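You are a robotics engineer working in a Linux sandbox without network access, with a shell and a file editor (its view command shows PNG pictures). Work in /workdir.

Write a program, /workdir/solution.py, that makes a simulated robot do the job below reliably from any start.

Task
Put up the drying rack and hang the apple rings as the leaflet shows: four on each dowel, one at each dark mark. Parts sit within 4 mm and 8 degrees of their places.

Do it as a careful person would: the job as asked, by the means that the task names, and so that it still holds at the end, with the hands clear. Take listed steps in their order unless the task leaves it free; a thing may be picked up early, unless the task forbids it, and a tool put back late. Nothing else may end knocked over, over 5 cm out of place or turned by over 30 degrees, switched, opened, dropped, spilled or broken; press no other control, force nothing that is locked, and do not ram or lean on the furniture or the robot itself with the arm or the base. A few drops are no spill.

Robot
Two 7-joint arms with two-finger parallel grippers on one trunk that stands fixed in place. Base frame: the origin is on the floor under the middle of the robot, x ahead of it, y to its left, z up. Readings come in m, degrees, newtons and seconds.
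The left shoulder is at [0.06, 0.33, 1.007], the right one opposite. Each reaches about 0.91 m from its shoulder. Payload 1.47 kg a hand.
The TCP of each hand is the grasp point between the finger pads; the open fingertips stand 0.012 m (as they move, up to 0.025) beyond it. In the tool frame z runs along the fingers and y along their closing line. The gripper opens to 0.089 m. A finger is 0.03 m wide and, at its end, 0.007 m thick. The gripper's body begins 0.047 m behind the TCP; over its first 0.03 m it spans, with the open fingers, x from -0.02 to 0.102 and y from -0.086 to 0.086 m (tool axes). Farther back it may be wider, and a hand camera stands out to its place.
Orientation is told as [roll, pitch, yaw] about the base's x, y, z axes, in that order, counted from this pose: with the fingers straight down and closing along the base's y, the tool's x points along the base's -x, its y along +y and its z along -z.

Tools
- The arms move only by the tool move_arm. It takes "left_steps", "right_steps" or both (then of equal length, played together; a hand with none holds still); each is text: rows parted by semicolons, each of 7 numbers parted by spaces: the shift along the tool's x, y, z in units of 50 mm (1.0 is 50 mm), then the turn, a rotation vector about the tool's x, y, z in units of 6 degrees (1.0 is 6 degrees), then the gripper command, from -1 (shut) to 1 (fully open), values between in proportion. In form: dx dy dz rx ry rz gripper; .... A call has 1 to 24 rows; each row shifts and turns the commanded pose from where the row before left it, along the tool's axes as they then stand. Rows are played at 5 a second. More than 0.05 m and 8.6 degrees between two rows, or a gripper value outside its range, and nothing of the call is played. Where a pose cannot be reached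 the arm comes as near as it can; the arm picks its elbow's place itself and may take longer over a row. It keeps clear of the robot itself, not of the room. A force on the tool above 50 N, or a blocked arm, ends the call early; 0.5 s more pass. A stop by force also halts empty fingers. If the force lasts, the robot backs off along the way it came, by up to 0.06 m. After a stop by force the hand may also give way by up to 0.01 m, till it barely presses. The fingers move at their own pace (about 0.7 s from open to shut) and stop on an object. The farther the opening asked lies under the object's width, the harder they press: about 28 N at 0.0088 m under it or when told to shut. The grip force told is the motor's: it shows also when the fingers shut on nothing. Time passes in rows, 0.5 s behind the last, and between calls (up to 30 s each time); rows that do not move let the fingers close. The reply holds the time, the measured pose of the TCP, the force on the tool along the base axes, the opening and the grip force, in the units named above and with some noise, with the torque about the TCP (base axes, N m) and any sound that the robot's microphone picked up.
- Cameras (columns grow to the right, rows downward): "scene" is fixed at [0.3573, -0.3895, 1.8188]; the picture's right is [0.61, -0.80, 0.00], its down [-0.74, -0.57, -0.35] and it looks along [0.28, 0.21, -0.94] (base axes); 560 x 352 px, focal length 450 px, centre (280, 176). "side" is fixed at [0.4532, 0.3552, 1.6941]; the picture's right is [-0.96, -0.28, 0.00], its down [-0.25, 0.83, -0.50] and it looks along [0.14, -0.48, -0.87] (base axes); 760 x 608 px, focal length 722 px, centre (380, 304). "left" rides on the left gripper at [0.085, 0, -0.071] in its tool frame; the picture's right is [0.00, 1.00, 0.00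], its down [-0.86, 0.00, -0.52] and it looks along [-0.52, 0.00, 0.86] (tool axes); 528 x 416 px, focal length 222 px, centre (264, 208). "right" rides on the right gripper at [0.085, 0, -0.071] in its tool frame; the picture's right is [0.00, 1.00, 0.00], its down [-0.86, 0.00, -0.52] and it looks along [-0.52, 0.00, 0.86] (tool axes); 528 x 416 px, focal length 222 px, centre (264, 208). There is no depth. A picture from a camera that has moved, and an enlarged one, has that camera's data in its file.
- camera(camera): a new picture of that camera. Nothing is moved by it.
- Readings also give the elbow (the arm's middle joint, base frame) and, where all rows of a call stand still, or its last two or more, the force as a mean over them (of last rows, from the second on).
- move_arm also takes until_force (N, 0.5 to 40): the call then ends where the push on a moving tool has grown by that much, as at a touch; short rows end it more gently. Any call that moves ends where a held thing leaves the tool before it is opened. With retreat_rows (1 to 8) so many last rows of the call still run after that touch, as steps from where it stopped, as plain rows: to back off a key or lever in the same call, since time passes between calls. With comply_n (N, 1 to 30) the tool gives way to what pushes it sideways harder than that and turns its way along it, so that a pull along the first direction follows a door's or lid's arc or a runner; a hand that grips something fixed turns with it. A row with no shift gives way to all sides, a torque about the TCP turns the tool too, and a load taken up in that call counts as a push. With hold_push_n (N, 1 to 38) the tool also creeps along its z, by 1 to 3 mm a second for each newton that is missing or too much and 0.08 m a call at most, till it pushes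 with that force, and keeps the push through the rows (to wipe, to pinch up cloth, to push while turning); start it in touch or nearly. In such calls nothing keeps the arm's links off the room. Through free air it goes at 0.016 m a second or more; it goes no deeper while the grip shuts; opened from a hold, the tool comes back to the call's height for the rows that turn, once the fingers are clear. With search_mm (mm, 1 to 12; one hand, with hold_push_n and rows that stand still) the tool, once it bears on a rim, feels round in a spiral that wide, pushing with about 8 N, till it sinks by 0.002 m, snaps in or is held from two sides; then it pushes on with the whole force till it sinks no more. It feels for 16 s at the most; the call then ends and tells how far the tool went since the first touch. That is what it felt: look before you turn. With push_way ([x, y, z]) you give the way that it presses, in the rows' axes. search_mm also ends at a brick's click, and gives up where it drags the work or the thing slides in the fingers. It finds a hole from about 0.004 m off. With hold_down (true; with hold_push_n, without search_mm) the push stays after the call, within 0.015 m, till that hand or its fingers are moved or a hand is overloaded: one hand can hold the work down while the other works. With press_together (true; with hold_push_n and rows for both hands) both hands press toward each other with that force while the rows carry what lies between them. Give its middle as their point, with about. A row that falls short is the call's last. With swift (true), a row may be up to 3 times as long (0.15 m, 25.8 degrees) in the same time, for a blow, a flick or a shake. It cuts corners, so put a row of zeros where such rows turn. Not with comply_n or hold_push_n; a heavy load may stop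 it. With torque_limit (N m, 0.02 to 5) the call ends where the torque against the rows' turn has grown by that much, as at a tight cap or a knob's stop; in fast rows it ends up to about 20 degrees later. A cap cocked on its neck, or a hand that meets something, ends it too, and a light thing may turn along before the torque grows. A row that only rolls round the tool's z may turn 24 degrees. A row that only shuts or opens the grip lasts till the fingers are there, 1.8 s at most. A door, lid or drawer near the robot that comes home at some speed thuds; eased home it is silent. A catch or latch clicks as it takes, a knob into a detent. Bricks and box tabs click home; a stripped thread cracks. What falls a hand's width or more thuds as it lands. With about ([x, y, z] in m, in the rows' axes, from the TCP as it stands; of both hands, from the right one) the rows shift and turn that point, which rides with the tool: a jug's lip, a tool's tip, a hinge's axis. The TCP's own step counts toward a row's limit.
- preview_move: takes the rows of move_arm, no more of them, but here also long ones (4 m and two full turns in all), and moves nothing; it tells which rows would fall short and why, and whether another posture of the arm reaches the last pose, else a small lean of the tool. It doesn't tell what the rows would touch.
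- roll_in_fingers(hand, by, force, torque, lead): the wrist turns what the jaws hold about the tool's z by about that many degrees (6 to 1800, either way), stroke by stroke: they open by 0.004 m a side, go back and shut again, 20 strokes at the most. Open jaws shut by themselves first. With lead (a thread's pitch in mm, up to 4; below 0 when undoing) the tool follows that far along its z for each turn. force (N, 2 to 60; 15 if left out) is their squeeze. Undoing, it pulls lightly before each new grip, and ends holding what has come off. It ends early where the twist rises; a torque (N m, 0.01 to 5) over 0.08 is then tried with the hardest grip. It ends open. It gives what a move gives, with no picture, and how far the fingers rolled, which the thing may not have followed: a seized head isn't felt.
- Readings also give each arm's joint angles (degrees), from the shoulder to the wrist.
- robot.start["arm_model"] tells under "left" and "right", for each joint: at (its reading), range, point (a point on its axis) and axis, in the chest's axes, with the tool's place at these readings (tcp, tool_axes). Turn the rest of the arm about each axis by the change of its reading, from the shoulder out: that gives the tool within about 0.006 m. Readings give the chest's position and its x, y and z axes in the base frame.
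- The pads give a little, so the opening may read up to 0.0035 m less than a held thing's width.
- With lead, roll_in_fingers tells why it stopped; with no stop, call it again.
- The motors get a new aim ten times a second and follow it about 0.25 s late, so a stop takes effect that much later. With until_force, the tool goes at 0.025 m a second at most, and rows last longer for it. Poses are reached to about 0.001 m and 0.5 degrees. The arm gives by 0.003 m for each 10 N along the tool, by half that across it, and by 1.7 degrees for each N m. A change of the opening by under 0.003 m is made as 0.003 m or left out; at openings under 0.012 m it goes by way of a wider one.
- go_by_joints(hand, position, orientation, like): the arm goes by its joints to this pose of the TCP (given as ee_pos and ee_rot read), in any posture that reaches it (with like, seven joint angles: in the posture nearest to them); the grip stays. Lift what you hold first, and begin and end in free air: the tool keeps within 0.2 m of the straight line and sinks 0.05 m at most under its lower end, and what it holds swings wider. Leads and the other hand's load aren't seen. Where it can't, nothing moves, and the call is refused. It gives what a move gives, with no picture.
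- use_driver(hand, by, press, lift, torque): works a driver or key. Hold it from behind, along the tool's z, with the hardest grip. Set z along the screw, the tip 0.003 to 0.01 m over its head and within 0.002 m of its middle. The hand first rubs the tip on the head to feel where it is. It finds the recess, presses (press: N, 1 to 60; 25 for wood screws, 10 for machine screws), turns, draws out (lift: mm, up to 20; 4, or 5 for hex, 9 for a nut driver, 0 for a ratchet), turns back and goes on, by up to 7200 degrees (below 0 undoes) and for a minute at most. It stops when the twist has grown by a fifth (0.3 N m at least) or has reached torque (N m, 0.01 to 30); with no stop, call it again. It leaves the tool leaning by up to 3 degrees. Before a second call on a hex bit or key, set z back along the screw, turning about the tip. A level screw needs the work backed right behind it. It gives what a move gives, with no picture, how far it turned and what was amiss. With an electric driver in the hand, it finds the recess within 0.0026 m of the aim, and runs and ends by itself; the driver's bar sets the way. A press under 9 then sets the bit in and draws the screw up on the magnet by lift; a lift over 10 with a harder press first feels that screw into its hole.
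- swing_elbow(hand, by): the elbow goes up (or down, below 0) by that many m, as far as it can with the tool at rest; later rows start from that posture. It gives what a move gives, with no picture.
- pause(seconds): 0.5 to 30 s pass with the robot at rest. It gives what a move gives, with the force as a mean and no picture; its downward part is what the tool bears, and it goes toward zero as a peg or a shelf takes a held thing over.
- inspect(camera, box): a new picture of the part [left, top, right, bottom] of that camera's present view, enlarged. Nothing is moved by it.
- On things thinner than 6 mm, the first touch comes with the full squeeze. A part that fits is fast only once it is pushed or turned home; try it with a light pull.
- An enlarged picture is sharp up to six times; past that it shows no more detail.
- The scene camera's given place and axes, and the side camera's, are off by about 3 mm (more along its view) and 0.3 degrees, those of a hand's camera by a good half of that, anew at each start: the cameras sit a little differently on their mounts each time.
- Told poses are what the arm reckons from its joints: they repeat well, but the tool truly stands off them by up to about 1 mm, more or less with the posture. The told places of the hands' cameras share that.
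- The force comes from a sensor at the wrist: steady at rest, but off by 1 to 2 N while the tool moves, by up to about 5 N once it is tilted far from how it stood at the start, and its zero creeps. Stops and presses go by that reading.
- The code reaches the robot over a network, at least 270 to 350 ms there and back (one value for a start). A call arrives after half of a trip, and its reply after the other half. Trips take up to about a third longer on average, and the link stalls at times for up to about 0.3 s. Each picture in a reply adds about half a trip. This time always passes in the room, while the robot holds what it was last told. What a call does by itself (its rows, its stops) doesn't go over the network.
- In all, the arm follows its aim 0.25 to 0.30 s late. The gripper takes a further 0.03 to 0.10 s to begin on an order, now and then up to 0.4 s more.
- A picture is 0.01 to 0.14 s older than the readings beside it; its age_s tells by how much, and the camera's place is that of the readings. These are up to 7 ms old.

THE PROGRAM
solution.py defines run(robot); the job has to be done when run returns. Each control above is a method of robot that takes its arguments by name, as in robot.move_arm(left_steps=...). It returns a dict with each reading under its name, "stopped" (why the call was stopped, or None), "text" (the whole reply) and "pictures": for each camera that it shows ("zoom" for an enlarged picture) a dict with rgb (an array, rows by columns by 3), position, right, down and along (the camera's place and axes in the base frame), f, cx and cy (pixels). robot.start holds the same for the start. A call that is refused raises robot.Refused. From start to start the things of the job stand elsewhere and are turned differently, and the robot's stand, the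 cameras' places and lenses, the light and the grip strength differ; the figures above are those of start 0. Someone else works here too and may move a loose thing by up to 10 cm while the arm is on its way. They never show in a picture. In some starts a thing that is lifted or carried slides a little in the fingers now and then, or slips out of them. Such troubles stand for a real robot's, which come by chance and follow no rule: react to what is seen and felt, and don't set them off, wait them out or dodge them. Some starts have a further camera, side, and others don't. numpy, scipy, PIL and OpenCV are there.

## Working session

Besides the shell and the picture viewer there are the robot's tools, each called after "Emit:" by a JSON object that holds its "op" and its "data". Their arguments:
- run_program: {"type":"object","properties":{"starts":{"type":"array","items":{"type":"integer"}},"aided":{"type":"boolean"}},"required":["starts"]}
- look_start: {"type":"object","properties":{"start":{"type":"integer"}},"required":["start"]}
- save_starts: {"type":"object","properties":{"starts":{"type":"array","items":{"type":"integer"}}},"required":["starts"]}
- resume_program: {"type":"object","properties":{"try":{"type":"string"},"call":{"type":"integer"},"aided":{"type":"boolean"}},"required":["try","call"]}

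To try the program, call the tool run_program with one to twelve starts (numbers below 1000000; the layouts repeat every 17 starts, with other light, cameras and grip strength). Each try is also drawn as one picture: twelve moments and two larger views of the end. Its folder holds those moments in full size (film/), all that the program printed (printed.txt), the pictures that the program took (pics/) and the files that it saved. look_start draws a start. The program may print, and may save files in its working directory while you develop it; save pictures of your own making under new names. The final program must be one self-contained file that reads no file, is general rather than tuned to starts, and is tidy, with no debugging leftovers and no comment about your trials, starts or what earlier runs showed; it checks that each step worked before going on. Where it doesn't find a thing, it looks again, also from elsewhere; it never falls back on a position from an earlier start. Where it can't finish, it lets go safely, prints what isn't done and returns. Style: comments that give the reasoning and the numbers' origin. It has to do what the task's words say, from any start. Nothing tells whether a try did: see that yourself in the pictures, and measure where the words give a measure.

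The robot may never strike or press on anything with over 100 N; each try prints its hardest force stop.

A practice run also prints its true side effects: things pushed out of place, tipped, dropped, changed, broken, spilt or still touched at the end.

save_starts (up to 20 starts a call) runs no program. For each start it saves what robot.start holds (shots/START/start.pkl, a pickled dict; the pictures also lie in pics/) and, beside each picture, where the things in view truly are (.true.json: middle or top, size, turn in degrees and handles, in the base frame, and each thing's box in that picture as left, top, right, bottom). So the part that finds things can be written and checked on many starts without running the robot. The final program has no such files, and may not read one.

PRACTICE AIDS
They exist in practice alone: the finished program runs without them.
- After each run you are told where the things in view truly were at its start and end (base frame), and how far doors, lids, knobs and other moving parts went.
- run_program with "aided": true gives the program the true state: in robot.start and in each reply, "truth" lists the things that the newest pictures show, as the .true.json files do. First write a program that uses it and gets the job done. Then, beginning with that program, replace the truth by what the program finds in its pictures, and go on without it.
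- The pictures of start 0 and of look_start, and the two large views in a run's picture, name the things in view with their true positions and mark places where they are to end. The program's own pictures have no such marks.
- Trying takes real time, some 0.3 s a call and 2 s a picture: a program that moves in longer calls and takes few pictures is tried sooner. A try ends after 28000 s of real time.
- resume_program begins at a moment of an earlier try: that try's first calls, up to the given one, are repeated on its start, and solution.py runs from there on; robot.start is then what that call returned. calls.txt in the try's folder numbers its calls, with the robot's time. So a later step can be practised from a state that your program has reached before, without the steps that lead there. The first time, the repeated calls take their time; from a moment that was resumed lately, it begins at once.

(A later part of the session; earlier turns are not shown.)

```bash
cd /workdir && sed -n 1,360p src/g_job.py
```

```text
# ---------------------------------------------------------------- the job

def up_and_near(along, roll):
    """The direction square to a level axis, rolled from straight up toward the robot."""
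    near = unit(np.cross(along, Z))
    near *= -np.sign(near[0])
    return np.cos(np.radians(roll)) * unit(Z - along * along[2]) + np.sin(np.radians(roll)) * near


def from_above(grip):
    return [grip.shifted(0.06 * Z), grip]


class Job:
    GRIP_DEEP = 0.028               # length of dowel between the pads while it is threaded
    GRIP_SHORT = 0.0115             # ... and when centred: it stands 14 mm out of the post
    PAD_CORNER = np.array([0.015, 0, fingertip(Dowel.width)])       # the one that reaches farthest along it
    LEAN, ROLL = 20, 70             # of the hand that holds a dowel, see end_grip
    RAISED = SLOT_DEEP - DOWEL_R + RING_R + 0.004       # above its bed, a ring passes the post by 4 mm
    # Places to look from (ahead, aside, height), round by round as long as something is missing.
    VIEWPOINTS = (((-0.06, 0.22, 0.28), (-0.19, 0.06, 0.28), (-0.22, 0.32, 0.28)),
                  ((-0.04, 0.36, 0.24), (-0.06, 0.08, 0.24), (-0.24, 0.16, 0.22)),
                  ((-0.14, 0.38, 0.2), (-0.14, 0.2, 0.2), (-0.12, -0.08, 0.3)))

    def __init__(self, robot):
        self.robot, self.world = robot, World()
        readings = dict(robot.start)
        self.left, self.right = self.hands = [Hand(robot, self.world, n, readings) for n in ('left', 'right')]
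        self.left.other, self.right.other = self.right, self.left
        self.trued = set()          # the rows that have been set right
        self.checked = False        # whether the last look at the whole rack found all in place
        self.setbacks = 0           # troubles since a step last worked

    @property
    def row(self):
        """The row whose turn it is."""
        return next((row for row in ROWS if row not in self.trued), None)

    def hand_on(self, side):
        return self.left if side > 0 else self.right

    def attempt(self, action, *arguments, times=1):
        """Whether an action went through without a trouble."""
        for _ in range(times):
            try:
                action(*arguments)
                return True
            except Exception as trouble:        # whatever it was, the hands must not be left in the work
                print(trouble)
        return False

    def do(self):
        if self.attempt(self.look_around, times=3):
            for _ in range(70):     # without troubles the job has 19 steps
                self.setbacks = 0 if self.attempt(self.step) else self.setbacks + 1
                if self.checked or self.setbacks > 6:
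                    break
                if self.setbacks:
                    self.attempt(self.recover, times=2)
        self.finish()

    def step(self):
        """Do the next thing in the leaflet's order."""
        world = self.world
        if not world.base:
            raise Trouble('the base is not to be seen')
        for side, row in itertools.product(SIDES, ROWS):
            if not world.post_in(row, side):
                return self.set_post(row, side)
        if self.row:
            return self.work_on_row(self.row, self.hand_on(-self.row))
        self.look_over_rack()

    def work_on_row(self, row, holder):
        world, threader = self.world, holder.other
        for hand in self.hands:
            if type(hand.held) is Dowel and (hand is threader or self.grip_depth(hand) < 0.7 * self.GRIP_DEEP):
                return self.lay(hand, row)      # from its forks it can be taken properly
        dowel = holder.held or world.dowel_in(row)
        rings = world.rings_on(dowel, threader.side) if dowel else []
        wanted = len(rings) < len(MARKS) and (threader.load or world.loose(Ring))
        if not holder.load:
            if not dowel:
                return self.take_dowel(holder, row)
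            return self.lift_dowel(holder, row) if wanted else self.true_row(holder, row)
        if not threader.load:
            self.hold_level(holder, row)
            for ring, mark in zip(rings, MARKS):
                place = dowel.hanging(threader.side * mark).p
                if norm(ring.pose.p - place) > 0.008:       # it slipped on the way in
                    self.move_hung_ring(threader, dowel, ring, place)
                    return self.look_at_hung_ring(threader, ring)
        if not wanted:
            return self.lay(holder, row)
        if threader.load or self.take_ring(threader, MARKS[len(rings)]):
            self.thread(threader, row, MARKS[len(rings)])

    # -- looking round, and starting afresh after a trouble

    def look_around(self):
        for hand in self.hands:
            hand.raise_elbow()
        for hand in self.hands:
            for aside in (0.3, 0.25, 0.35):
                hand.travel(hand.viewpoint(-0.1, aside))
                if hand.calibrate():
                    break
        pictures = [hand.look() for hand in self.hands]
        self.world.search(pictures, [Base])
        self.survey(pictures)

    def survey(self, pictures):
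        """Let the free hands look over the table until everything is accounted for."""
        world, free = self.world, [hand for hand in self.hands if not hand.load]
        for viewpoints in self.VIEWPOINTS:
            for hand in free:
                hand.other.make_way()
                pictures += [hand.look() for place in viewpoints if hand.go(hand.viewpoint(*place))]
            world.drop_moved(pictures)
            world.search(pictures)
            if world.base and free and not world.is_complete():
                world.search_rack(self.overlook(free[-1]))
                world.search(pictures, fallen=True)
            if world.is_complete():
                break

    def recover(self):
        """Find out what the hands really hold and where everything is now."""
        world = self.world
        for hand in sorted(self.hands, key=lambda h: type(h.held) is Dowel):
            part = hand.held
            if part and not hand.still_holds():
                world.forget(*hand.load)
                hand.release(part.opening)
                hand.back_off()
            elif part and part in world.placed():
                hand.release(hand.gap + 0.012)
                hand.back_off()
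            elif not part and hand.pose.p[2] < Hand.CRUISE + 0.03:
                hand.open(min(max(hand.gap + 0.01, hand.asked), Hand.WIDEST))
                hand.back_off()
        self.survey([hand.look() for hand in self.hands])
        self.trued = {row for row in self.trued if world.is_full(row)}
        for hand in self.hands:
            if type(hand.held) is Dowel:
                hand.carry(hand.held)
            elif hand.held and self.setbacks in (2, 4):     # this grip leads nowhere
                self.set_down(hand)

    def finish(self):
        """Put down what is still held, take the hands away and tell what is not done."""
        for hand in sorted(self.hands, key=lambda h: type(h.held) is Dowel):
            if type(hand.held) is Dowel:
                self.attempt(self.lay, hand, self.row)
            elif hand.held:
                self.attempt(self.set_down, hand)
            if hand.held:
                self.attempt(hand.let_go)
        for hand in self.hands:
            self.attempt(hand.make_way)
        faults = list(self.world.faults()) or ['the rings are not checked to be in their places'] * (not self.checked)
        if faults:
            print('not done:', '; '.join(faults))

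    def find_base_again(self, picture):
        if not self.world.measure_base([picture], [0.003, 0.003, 0, 0, 0, 0.5]):
            raise Trouble('the base is not where it was')

    # -- taking and putting down

    def pick(self, hand, parts, grips):
        """Take one of some parts of a kind by the best of its `grips(part)`; False if none will do."""
        if not parts:
            return False
        hand.other.make_way()
        hand.open(parts[0].opening)
        choice = hand.approach([option for part in parts for option in grips(part)], hand.asked)
        if not choice:
            return False
        part = choice.part
        self.look_closely(hand, part)
        # That choice was made from afar. Make it anew, keeping the hand's turn if that can be.
        choice = hand.approach([o._replace(cost=o.cost + hand.pose.gap_to(o.stops[0])[1]) for o in grips(part)], hand.asked)
        if not choice:
            return self.pick(hand, [p for p in parts if p is not part], grips)
        grip = choice.stops[-1]
        hand.move(grip.shifted(0.022 * Z))
        hand.settle(grip.shifted(0.022 * Z), 0.001)
        if not hand.move(grip, guard=3.5) and hand.pose.gap_to(grip)[0] > 0.003:
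            raise Trouble('the hand met something on its way down')
        if type(part) is not Ring:
            hand.settle(grip, 0.0008)
        # The pads draw the part to their middle, and square a post.
        closing = hand.pose.R[:, 1]
        if type(part) is Post:
            part.pose = part.pose.squared(closing)
        if type(part) is not Dowel:
            part.pose = part.pose.shifted(closing * (closing @ (hand.pose.p - part.pose.p)))
        if not hand.grasp(part):
            raise Trouble('the fingers missed')
        hand.move(hand.pose.shifted({Post: 0.012, Ring: 0.02, Dowel: 0.025}[type(part)] * Z), pace=0.01)
        return True

    def look_closely(self, hand, part):
        """Measure a loose part from just above. One picture tells its height and tilt poorly: the ground gives those."""
        world, pictures = self.world, [hand.look_at(part)]
        play = [0.003] * 3 + list(np.minimum(part.play[3:], 0.5 + 5 * part.pose.R[2] ** 2))
        nudged = [part.pose.shifted([x, y, 0]) for x, y in itertools.product(np.arange(-0.01, 0.011, 0.005), repeat=2)]
        if not (world.seek(part, pictures, part.twins(), play) or world.seek(part, pictures, nudged, play, needed=0.7)):
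            world.doubt(part)
            raise Trouble('a part is not where it was')
        world.ground(part)

    def fetch(self, hand, kind, grips):
        """Take a part that lies awkwardly, and put it down properly for a hand. `grips(part)` gives
        costs and poses of the tool."""
        def onward(taker, part, grip):
            held = grip.inverse() * part.pose
            choice = taker.choose(self.spots(part, held, hand.side), part.opening, {part: held})
            return choice and [grip.shifted(0.06 * Z), *choice.stops]

        def options(taker, part):
            return [Option(cost, from_above(grip), part, partial(onward, taker, part, grip)) for cost, grip in grips(part)]
        for taker in (hand, hand.other):
            if not taker.load and self.pick(taker, self.world.loose(kind), partial(options, taker)):
                return self.set_down(taker, hand.side)
        self.world.doubt(*self.world.loose(kind))
        raise Trouble(f'no {kind.__name__.lower()} can be taken')

    def spots(self, part, held, side):
        """Ways to stand a post up, or lay a ring flat, on a clear and even spot beside the rack."""
        world = self.world
        up = held.R[:, 2] if type(part) is Post else pointing(held.R[:, 2], -Z)
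        turns = [turn(Z, heading) @ frame(up, Z + 0.3 * X).T for heading in range(-180, 180, 30)]
        turns = [R for R in turns if type(part) is Ring or abs((R @ held.R)[1, 1]) > 0.8]      # the slot as in the rack
        for x, y in itertools.product(np.arange(-0.16, 0.05, 0.025), np.arange(0.18, 0.35, 0.025)):
            spot = (world.middle + [x, side * y, 0]) * [1, 1, 0] + (TABLE + 0.003) * Z
            on_mat = min([1, *(np.abs(m.pose.local(spot)[:2]).max() - MAT_HALF[0] for m in world.all(Mat))])
            clear = min([0.06, *(b.distance(spot) - part.half[0] for b in world.others(part) + world.rest)])
            if abs(on_mat) > part.half[0] + 0.006 and clear > 0.015:
                for R in turns:
                    tool = placing(held.p, R, spot + (part.half[2] + 2 * MAT_HALF[2] * (on_mat < 0)) * Z)
                    yield Option(20 * norm(spot - part.pose.p) - 200 * clear - 3 * R[0, 0], [tool.shifted(0.025 * Z), tool])

    def set_down(self, hand, side=None):
        part = hand.held
        hand.measure_grip([hand.look_at(part)], [0.001, 0.001, 0.001, 2, 2, 2])
        choice = hand.approach(self.spots(part, hand.load[part], side or hand.side), part.opening, pace=0.02)
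        if not choice:
            raise Trouble('there is no room to put a part down')
        hand.move(choice.stops[-1].shifted(-0.006 * Z), pace=0.003, guard=2.5)
        hand.release(part.opening)
        self.world.ground(part)
        hand.back_off()

    # -- posts

    def seated_tool(self, grip, seat):
        """The tool's pose when the post that it holds so is in its seat, with the hand on the near side."""
        tools = [seat * Pose(np.zeros(3), turn(Z, a)) * grip.inverse() for a in (0, 180)]
        return max(tools, key=lambda tool: tool.R[:, 2] @ seat.R[:, 0])

    def set_post(self, row, side):
        world, hand = self.world, self.hand_on(side)
        seat = world.base.seat(row, side)

        def grips(post):
            """Pads on the two slotted faces, 13 mm under the top; tilted, the arm reaches the far sockets."""
            heading = heading_of(pointing(post.pose.R[:, 0], X))
            aside = side * world.base.pose.local(post.pose.p)[1]
            for tilt in (35, 42, 28, 21, 50) if post.upright else ():
                grip = placing([-0.003, 0, 0.012], leaning(heading, tilt), post.pose.at((POST_HALF[2] - 0.013) * Z))
                tool = self.seated_tool(grip.inverse() * post.pose, seat)
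                for twist, _ in hand.postures(*from_above(grip), tool.shifted(0.03 * Z), tool)[:1]:
                    # The inner post first: it would stand in the way of the outer one.
                    cost = abs(tilt - 35) / 5 + max(0, twist - 70) / 10 + 100 * (aside < 0) + 50 * abs(aside)
                    yield Option(cost, from_above(grip), post, lambda tool=tool: [tool.shifted(0.03 * Z), tool])

        def any_grips(post):
            """Also for a fallen one: somewhere under its top, the pads' corner at or past its axis. At
            these tilts the camera clears the table both while the post lies and when it stands."""
            for roll, tilt, under, past in itertools.product((0, 90, 180, 270), (70, 77, -40, -50, 35),
                                                             (0.03, 0.018, 0.045), (0.006, 0)):
                R = post.pose.R @ leaning(roll, tilt)
                across = post.pose.R @ turn(Z, roll) @ X * np.sign(tilt)
                grip = placing([0.015 * np.sign(R[:, 0] @ across), 0, fingertip(post.width)], R,
                               post.pose.at((POST_HALF[2] - under) * Z) + past * across)
                if R[2, 2] < -0.5:
                    yield 20 * post.upright + 100 * abs(under - 0.03) + 4 * (not past) - 3 * R[0, 0], grip
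        if hand.other.load:
            self.set_down(hand.other)
        elif hand.load or self.pick(hand, world.loose(Post), grips):
            self.insert(hand, row, side)
        else:
            self.fetch(hand, Post, any_grips)

    def insert(self, hand, row, side):
        world, post = self.world, hand.held

        def tool(height, short=0):
            return self.seated_tool(hand.load[post], world.base.seat(row, side) * Pose([-short, 0, height]))
        # Held 25 mm short, the post leaves its socket open to view: one picture shows both, so that
        # the camera's errors drop out. The socket leaves it only 0.5 mm a side.
        hand.travel(tool(SOCKET_DEEP + 0.01, 0.025), then=[tool(0)], pace=0.02)
        socket = world.base.seat(row, side).at([[0.04, s * 0.03, SOCKET_DEEP - POST_HALF[2]] for s in SIDES])
        picture = hand.look(np.vstack([post.block().skin(0.05), socket]))
        if not hand.measure_grip([picture], [0.002, 0.0003, 0.001, 0.2, 2, 0.2]):
            raise Trouble('the post sits badly in the fingers')
        self.find_base_again(picture)
        hand.move(tool(SOCKET_DEEP + 0.004), pace=0.01)
        hand.settle(tool(SOCKET_DEEP + 0.004))
        hand.move(tool(-0.008), pace=0.003, guard=8)
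        if not world.post_in(row, side):
            hand.feel_down()
        if not world.post_in(row, side):
            hand.move(tool(SOCKET_DEEP + 0.01), pace=0.01)
            raise Trouble('the post does not go in')
        hand.release(post.opening)
        post.pose = world.base.seat(row, side)
        hand.move(hand.pose.shifted(0.06 * Z), pace=0.02)
        if not world.measure(post, [hand.look_at(post)], post.play_in_rack, needed=0.5):
            world.forget(post)
            raise Trouble('the post is not in its socket')

    # -- dowels

    def end_grip(self, dowel_pose, side, deep, roll, sunk=0.002):
        """The tool's pose with the last `deep` of the dowel's end on that side between the pads.

        The hand leans away from the rings, to leave room for the other one and for the posts.
        Rolled toward the robot, its pads lie above and below the dowel: they then bear the rings'
        lever by pressure, while friction alone lets the dowel sag at about 0.07 N m (four rings).
        """
        inward = pointing(dowel_pose.R[:, 1], -side * Y)
        out = up_and_near(inward, roll)
        R = frame(np.sin(np.radians(self.LEAN)) * inward - np.cos(np.radians(self.LEAN)) * out, inward)
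        corner = dowel_pose.p + (deep - DOWEL_HALF) * inward - sunk * out
        return placing(self.PAD_CORNER, R, corner)

    def holding_at(self, holder, grip, row, height, before=0, roll=ROLL):
        """The pose of a hand that holds a dowel so, at a height over its forks, with the pads just
        outside the post. The dowel is then still 16 mm too far toward that hand."""
        along = pointing(grip.R[:, 1], X)
        bed = self.world.base.bed(row)
        inward = -holder.side * bed.R[:, 1]
        return placing(grip.p + along * (along @ (self.PAD_CORNER - grip.p)),
                       frame(inward, up_and_near(inward, roll)) @ frame(along, -Z).T,
                       bed.at([-before, holder.side * (DOWEL_HALF - self.GRIP_SHORT), height]))

    def take_dowel(self, holder, row):
        """A fallen dowel may leave room only for a short grip, or only at its other end."""
        def grips(hand, deep, dowel):
            for roll, sunk in itertools.product((0, 10, 20, 30), (0.002, 0.0005)):
                grip = self.end_grip(dowel.pose, hand.side, deep, roll, sunk)
                # The farther one first, so that none is carried over the other.
                yield Option(abs(roll - 10) / 10 + (sunk < 0.002) * 2 - 300 * dowel.pose.p[0], from_above(grip), dowel,
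                             partial(self.dowel_way, hand, grip.inverse() * dowel.pose, row))
        if holder.other.load:
            return self.set_down(holder.other)
        for hand, deep in itertools.product((holder, holder.other), (self.GRIP_DEEP, self.GRIP_SHORT)):
```

```bash
cd /workdir && sed -n 360,700p src/g_job.py
```

```text
        for hand, deep in itertools.product((holder, holder.other), (self.GRIP_DEEP, self.GRIP_SHORT)):
            if self.pick(hand, self.world.loose(Dowel), partial(grips, hand, deep)):
                stops = self.dowel_way(hand, hand.load[hand.held], row)
                for i in range(3):
                    hand.go(stops[i], then=stops[i + 1:], pace=0.02)
                self.hold_level(hand, row)
                return self.measure_dowel(hand)
        self.world.doubt(*self.world.loose(Dowel))
        raise Trouble('no dowel can be taken')

    def dowel_way(self, holder, grip, row):
        """Low to the rack, up in front of the near posts, over them to its own, and down. At first
        its end stands well out beside the base, where it could be taken again after a fall."""
        out = 0.025 * holder.side * self.world.base.pose.R[:, 1]
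        return [*(self.holding_at(holder, grip, -1, height, before, roll=20).shifted(out)
                  for height, before in ((-0.035, 0.1), (-0.03, 0.03), (0.025, 0.03))),
                *(self.holding_at(holder, grip, row, height) for height in (self.RAISED, 0))]

    def grip_depth(self, holder):
        return DOWEL_HALF - abs(holder.held.pose.local(holder.pose.at(self.PAD_CORNER))[1])

    def hold_level(self, holder, row):
        """Bring the held dowel to where it is threaded: level, over its forks."""
        dowel = holder.held
        station, laid = (self.holding_at(holder, holder.load[dowel], row, height) for height in (self.RAISED, 0))
        ends = [[0, s * DOWEL_HALF, 0] for s in SIDES]
        off = norm(dowel.pose.at(ends) - (station * holder.load[dowel]).at(ends)).max()
        if off > 0.02:
            holder.travel(station, then=[laid], pace=0.02)
        elif off > 0.0015:
            holder.move(station, pace=0.004)

    def measure_dowel(self, holder, *pictures):
        """See how the dowel sits in the fingers. The holder's camera lies in the plane in which it
        can swing, so once rings hide the marks, a picture from elsewhere is needed too."""
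        dowel, pads = holder.held, holder.pose.at(self.PAD_CORNER)
        swung = [dowel.pose.turned(turn(holder.pose.R[:, 1], a), pads) for a in (-4, -2, 2, 4) if pictures]
        lengthwise = 0.003 * (len(holder.load) == 1)        # only the marks tell that
        if not holder.measure_grip([holder.look_at(dowel), *pictures], [0.003, lengthwise, 0.003, 1.5, 0, 1.5], 0.006, swung):
            raise Trouble('the dowel sits badly in the fingers')

    def sight_tip(self, holder, picture):
        """Find the dowel's free tip through a ring's hole, and swing the dowel's pose to match."""
        dowel, pads = holder.held, holder.pose.at(self.PAD_CORNER)
        out = pointing(dowel.pose.R[:, 1], -holder.side * Y)
        tip = Tip(Pose(dowel.pose.p + DOWEL_HALF * out, frame(out, Z)))
        starts = [tip.pose * Pose([x, y, 0]) for x, y in itertools.product(np.arange(-0.004, 0.0041, 0.002), repeat=2)]
        pose, support, _ = best_fit(tip, [picture], [0.004, 0.004, 0, 0, 0, 0], 0.002, (), starts)
        if support > 0.55:
            swing = np.cross(unit(tip.pose.p - pads), unit(pose.p - pads))
            holder.regrip(dowel.pose.turned(turn_by(np.degrees(swing)), pads))
        return support > 0.55

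    def lay(self, holder, row):
        world, dowel = self.world, holder.held

        def tool(height):
            return self.holding_at(holder, holder.load[dowel], row, height)
        self.hold_level(holder, row)
        self.measure_dowel(holder, self.overlook(holder.other))
        holder.move(tool(0.013), pace=0.008)
        holder.settle(tool(0.013))
        holder.move(tool(0.0005), pace=0.002, guard=3)
        if not world.dowel_in(row):
            holder.move(tool(self.RAISED), pace=0.008)
            raise Trouble('the dowel does not go into the forks')
        holder.release(dowel.opening)
        holder.move(holder.pose.shifted(0.04 * holder.side * world.base.pose.R[:, 1]), pace=0.015)

    def shift_of(self, row):
        return self.world.base.bed(row).local(self.world.dowel_in(row).pose.p)[1]

    def grip_in_forks(self, hand, row, deep):
        """Come in from the side and take a dowel's end where it stands out of its post."""
        dowel = self.world.dowel_in(row)
        # 1 mm high, so that the closing fingers lift the dowel rather than press on the post.
        grip = self.end_grip(dowel.pose, hand.side, deep, self.ROLL, 0.004).shifted(0.001 * Z)
        aside = grip.shifted((deep + 0.014) * hand.side * self.world.base.pose.R[:, 1])
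        hand.open(dowel.opening)
        hand.travel(aside, then=[grip])
        hand.settle(aside)
        if not hand.move(grip, pace=0.004, guard=3) and hand.pose.gap_to(grip)[0] > 0.003:
            raise Trouble('the hand met something on its way to the dowel')
        hand.settle(grip)
        if not hand.grasp(dowel):
            raise Trouble('the fingers missed the dowel')
        return grip

    def shift_dowel(self, holder, row, goal):
        """Carry a dowel along in its forks by its very end. Slid instead, it would drag the loose posts askew."""
        along, shift = self.world.base.pose.R[:, 1], self.shift_of(row)
        hand = holder if min(holder.side * shift, holder.side * goal) > -0.004 else holder.other
        grip = self.grip_in_forks(hand, row, self.GRIP_SHORT + min(0, hand.side * shift, hand.side * goal * (hand is holder)))
        there = grip.shifted(((goal if hand is holder else 0) - shift) * along)
        hand.move(grip.shifted(0.002 * Z), there.shifted(0.002 * Z), pace=0.004)
        hand.settle(there.shifted(0.002 * Z))
        hand.move(there.shifted(-0.0005 * Z), pace=0.002, guard=3)
        hand.release(Dowel.opening)
        hand.move(hand.pose.shifted(0.03 * hand.side * along), pace=0.015)

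    def lift_dowel(self, holder, row):
        """Take a dowel out of its forks again, to thread the rings that it lacks."""
        if holder.other.load:
            return self.set_down(holder.other)
        self.inspect_row(holder.other, row)
        goal = holder.side * (self.GRIP_DEEP - self.GRIP_SHORT)
        if abs(self.shift_of(row) - goal) > 0.002:
            return self.shift_dowel(holder, row, goal)
        self.grip_in_forks(holder, row, self.GRIP_DEEP)
        holder.move(holder.pose.shifted(self.RAISED * Z), pace=0.006)

    # -- rings

    def ring_grip(self, ring, up, heading, tilt, sunk):
        """Across the ring, with the pads' lowest corner `sunk` under its middle plane; at a steep
        tilt that corner is just past its centre."""
        axes = frame(up, X + 0.01 * Y) @ turn(Z, heading)
        corner = ring.pose.p + axes @ [0.0015 - 0.014 * max(0, 1 - tilt / 45), 0, -sunk]
        return placing([-0.015, 0, fingertip(ring.width)], axes @ leaning(0, tilt), corner)

    def take_ring(self, hand, mark):
        """False if a ring first had to be put where it can be taken."""
        world = self.world

        def farness(ring):
            return 100 * norm(ring.pose.p - self.turning_place(hand))

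        def onward(ring, grip):
            held = grip.inverse() * ring.pose
            stops = self.threading(hand, ring, held, mark)
            return stops and [self.ring_level(hand, held), *stops]

        def grips(ring):
            """The steep tilt lets the dowel pass the camera later on."""
            for heading, tilt, sunk in itertools.product(range(-75, 76, 15), (57, 52, 46), (0.003, 0.001)):
                grip = self.ring_grip(ring, pointing(ring.pose.R[:, 2], Z), heading, tilt, sunk)
                cost = farness(ring) + abs(heading + 15 * hand.side) / 20 + (57 - tilt) / 3 + 4 * (sunk < 0.003)
                yield Option(cost, from_above(grip), ring, partial(onward, ring, grip))

        def any_grips(ring):
            for face, heading, tilt in itertools.product((1, -1), range(-180, 180, 15), (0, 20, 35, 50)):
                grip = self.ring_grip(ring, face * ring.pose.R[:, 2], heading, tilt, 0.003)
                if grip.R[2, 2] < -0.5:
                    yield farness(ring) - 2 * grip.R[0, 0], grip
        if not self.pick(hand, world.loose(Ring), grips):
            self.fetch(hand, Ring, any_grips)
            return False
        held = hand.load[hand.held]
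        hand.go(self.ring_level(hand, held), then=self.threading(hand, hand.held, held, mark) or (), pace=0.025)
        return True

    def turning_place(self, hand):
        """Where a ring is turned upright: beside the rack, low, and far from the table's edge."""
        return self.world.base.pose.at([0, hand.side * 0.21, 0.045])

    def ring_level(self, hand, held):
        heading = heading_of(self.world.base.pose.R[:, 0]) - 15 * hand.side
        R = turn(Z, heading) @ frame(pointing(held.R[:, 2], X), Z).T
        return placing(held.p, R, self.turning_place(hand) - 0.018 * Z)

    def threading(self, hand, ring, held, mark):
        """The stops by which a ring, held so, is slid over the free tip to a mark (counted toward
        that tip), or None. At the second stop the camera sees the tip through the ring's hole."""
        dowel = hand.other.held
        out = pointing(dowel.pose.R[:, 1], hand.side * Y)
        axis = pointing(held.R[:, 2], X)
        options = []
        for roll, skew in itertools.product((0, 15, 30, 45), (0, 4, 8, 12)):
            # Tipping the ring a little takes the camera off the dowel's line; it swings back by its weight.
            R = turn(unit(np.cross(out, Z)), skew) @ frame(out, up_and_near(out, roll)) @ frame(axis, -Z).T
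            # The top of the hole is where it will hang.
            at_mark = placing(held.p, R, dowel.pose.p + (mark + HOLE_R * np.sin(np.radians(skew))) * out)
            sighting = placing(held.p + 0.025 * unit(held.p - hand.mount.p), R, dowel.pose.p + DOWEL_HALF * out)
            options.append(Option(abs(roll - 15) / 15 + skew / 2, [
                placing(held.p, R, self.turning_place(hand)), sighting, at_mark.shifted((DOWEL_HALF + 0.02 - mark) * out),
                at_mark, at_mark.shifted(-(HANG - 0.003) * Z), at_mark * Pose(-0.07 * Z)], ring))
        choice = hand.choose(options, ring.opening, load={})
        return choice and choice.stops

    def thread(self, hand, row, mark):
        holder, ring = hand.other, hand.held

        def plan():
            stops = self.threading(hand, ring, hand.load[ring], mark)
            if not stops:
                raise Trouble('the ring cannot be brought to the dowel')
            return stops

        def sight():
            stops = plan()
            if hand.pose.gap_to(stops[1])[1] > 30:
                hand.go(stops[0], then=stops[1:], pace=0.025)
            hand.travel(stops[1], then=stops[2:], pace=0.02)
            picture = hand.look_at(ring)
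            if not hand.measure_grip([picture], [0.002, 0.002, 0.00015, 5, 5, 0]):
                raise Trouble('the ring sits badly in the fingers')
            return self.sight_tip(holder, picture)
        if not sight():
            self.measure_dowel(holder, self.overlook(hand))
            self.hold_level(holder, row)
            sight()
        before_tip, at_mark, lowered, away = plan()[2:]
        hand.settle(before_tip, 0.001)
        hand.move(at_mark, pace=0.018)
        hand.settle(at_mark, 0.0007)
        hand.move(lowered, pace=0.004)
        hand.release(ring.opening)
        ring.pose = holder.held.hanging(hand.side * mark)
        holder.carry(ring)
        hand.move(away, pace=0.02)
        self.look_at_hung_ring(hand, ring)

    def look_at_hung_ring(self, hand, ring):
        holder, dowel = hand.other, hand.other.held
        picture = hand.look_at(ring, dowel)
        if not self.measure_hung_ring(dowel, ring, picture):
            holder.unload(ring)
            raise Trouble('the ring does not hang where it should')
        holder.carry(ring)
        self.measure_dowel(holder, picture)

    def measure_hung_ring(self, dowel, ring, picture):
        """False, and the ring is forgotten, if it does not hang near its place."""
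        station = dowel.station_of(ring.pose.p)
        guesses = [dowel.hanging(station + by, askew) for by in (0, -0.005, 0.005) for askew in (0, -10, 10, -20, 20)]
        if not self.world.seek(ring, [picture], guesses, ring.play_in_rack, 0.005):
            self.world.forget(ring)
            return False
        ring.pose = Pose(dowel.hanging(dowel.station_of(ring.pose.p)).p, ring.pose.R)
        return True

    def move_hung_ring(self, hand, dowel, ring, place):
        """Nip a hung ring's top between its faces, which squares it, and carry it along to a place."""
        along = pointing(dowel.pose.R[:, 1], Y)
        under = dowel.pose.p + dowel.station_of(ring.pose.p) * along
        shift = along * ((place - under) @ along)

        def grips():
            for tilt in (30, 40, 20, 50):
                # The fingertips stay 6 mm from the dowel.
                grip = placing([0, 0, fingertip(2 * RING_HALF) + DOWEL_R + 0.006], leaning(heading_of(along) - 90, tilt), under)
                yield Option(abs(tilt - 30) / 10, [grip * Pose(-0.05 * Z), grip, grip.shifted(shift)], ring)
        hand.other.make_way()
        hand.open(0.026)
        choice = hand.approach(grips(), hand.asked)
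        if not choice:
            raise Trouble('a hung ring cannot be reached')
        above, grip, goal = choice.stops
        hand.settle(above, 0.001)
        # As seen from afar or by the other hand, both places are up to 3 mm off for this one.
        self.world.measure(ring, [hand.look_at(ring)], [0.002, 0.002, 0.003, 5, 2, 0], needed=0.5)
        grip, goal = (pose.shifted(along * (along @ (ring.pose.p - under))) for pose in (grip, goal))
        if not hand.move(grip, guard=3):
            raise Trouble('the hand met something on its way to the hung ring')
        hand.other.unload(ring)
        if not hand.grasp(ring, 2 * RING_HALF):
            raise Trouble('the fingers missed the hung ring')
        hand.move(grip.shifted(0.002 * Z), goal.shifted(0.002 * Z), pace=0.004)
        hand.settle(goal.shifted(0.0005 * Z))
        hand.release(0.02)
        ring.pose = dowel.hanging(dowel.station_of(place))
        hand.move(hand.pose * Pose(-0.05 * Z), pace=0.015)

    # -- truing and checking

    def overlook(self, hand):
        """A picture of the rack from above. The camera looks a little backward, past its fingers."""
        base = self.world.base.pose
        if abs(base.local(hand.other.pose.p)[1]) < 0.1:
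            hand.other.make_way()
        for near, aside in ((0.02, 0.02), (0.04, 0.05), (0.07, 0.1)):
            R = leaning(heading_of(base.R[:, 0]), hand.DOWNWARD - 8)
            goal = placing(hand.mount.p, R, base.at([-near, hand.side * aside, 0.31]))
            if hand.pose.is_near(goal, 0.005, 2) or (hand.postures(goal) and hand.go(goal)):
                picture = hand.look(Block(base, BASE_HALF + [0, 0.02, 0.09]).skin(0.1))
                self.find_base_again(picture)
                return picture
        raise Trouble('the rack cannot be looked at')

    def inspect_row(self, viewer, row):
        world, picture = self.world, self.overlook(viewer)
        dowel = world.dowel_in(row)
        rings = world.rings_on(dowel)
        guesses = [world.base.bed(row) * Pose((self.shift_of(row) + by) * Y) for by in (0, -0.006, 0.006)]
        if not world.seek(dowel, [picture], guesses, dowel.play_in_rack, 0.006):
            world.forget(dowel, *rings)
            raise Trouble('the dowel is not in the forks')
        for ring in rings:
            if not self.measure_hung_ring(dowel, ring, picture):
                raise Trouble('a ring is not where it was hung')

    def rings_off(self, row, share):
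        """The rings that are off by more than a share of the 4 mm and 8 degrees allowed, with their
        places. Where the dowel is not quite centred, they go between the mark and where it should be."""
        bed, half_shift, found = self.world.base.bed(row), self.shift_of(row) / 2, []
        for ring, mark in zip(self.world.rings_on(self.world.dowel_in(row), -row), MARKS):
            place = bed.at([0, -row * mark + half_shift, -HANG])
            turned = angle_between(pointing(ring.pose.R[:, 2], Y), bed.R[:, 1])
            if norm(ring.pose.p - place) + abs(half_shift) > share * 0.004 or turned > share * 8:
                found.append((ring, place))
        return found

    def true_row(self, holder, row):
        """Centre the dowel, and set right each ring that is off by half of what is allowed."""
        for _ in range(4):
            self.inspect_row(holder.other, row)
            if abs(self.shift_of(row)) > 0.0015:
                self.shift_dowel(holder, row, 0)
            elif self.rings_off(row, 0.5):
                for ring, place in self.rings_off(row, 0.5):
                    self.move_hung_ring(self.hand_on((place - self.world.middle)[1]), self.world.dowel_in(row), ring, place)
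            else:
                break
        self.trued.add(row)

    def look_over_rack(self):
        """The last check, with the hands off the work."""
        world = self.world
        if not world.is_complete():
            self.survey([])         # with both hands free, all of the table can be seen
        self.left.make_way()
        for row in ROWS:
            if world.dowel_in(row):
                self.inspect_row(self.right, row)
            lacking = not world.dowel_in(row) or (world.loose(Ring) and not world.is_full(row))
            if lacking or abs(self.shift_of(row)) > 0.0025 or self.rings_off(row, 0.7):
                self.trued.discard(row)
        self.checked = self.trued == set(ROWS)


def run(robot):
    Job(robot).do()
```

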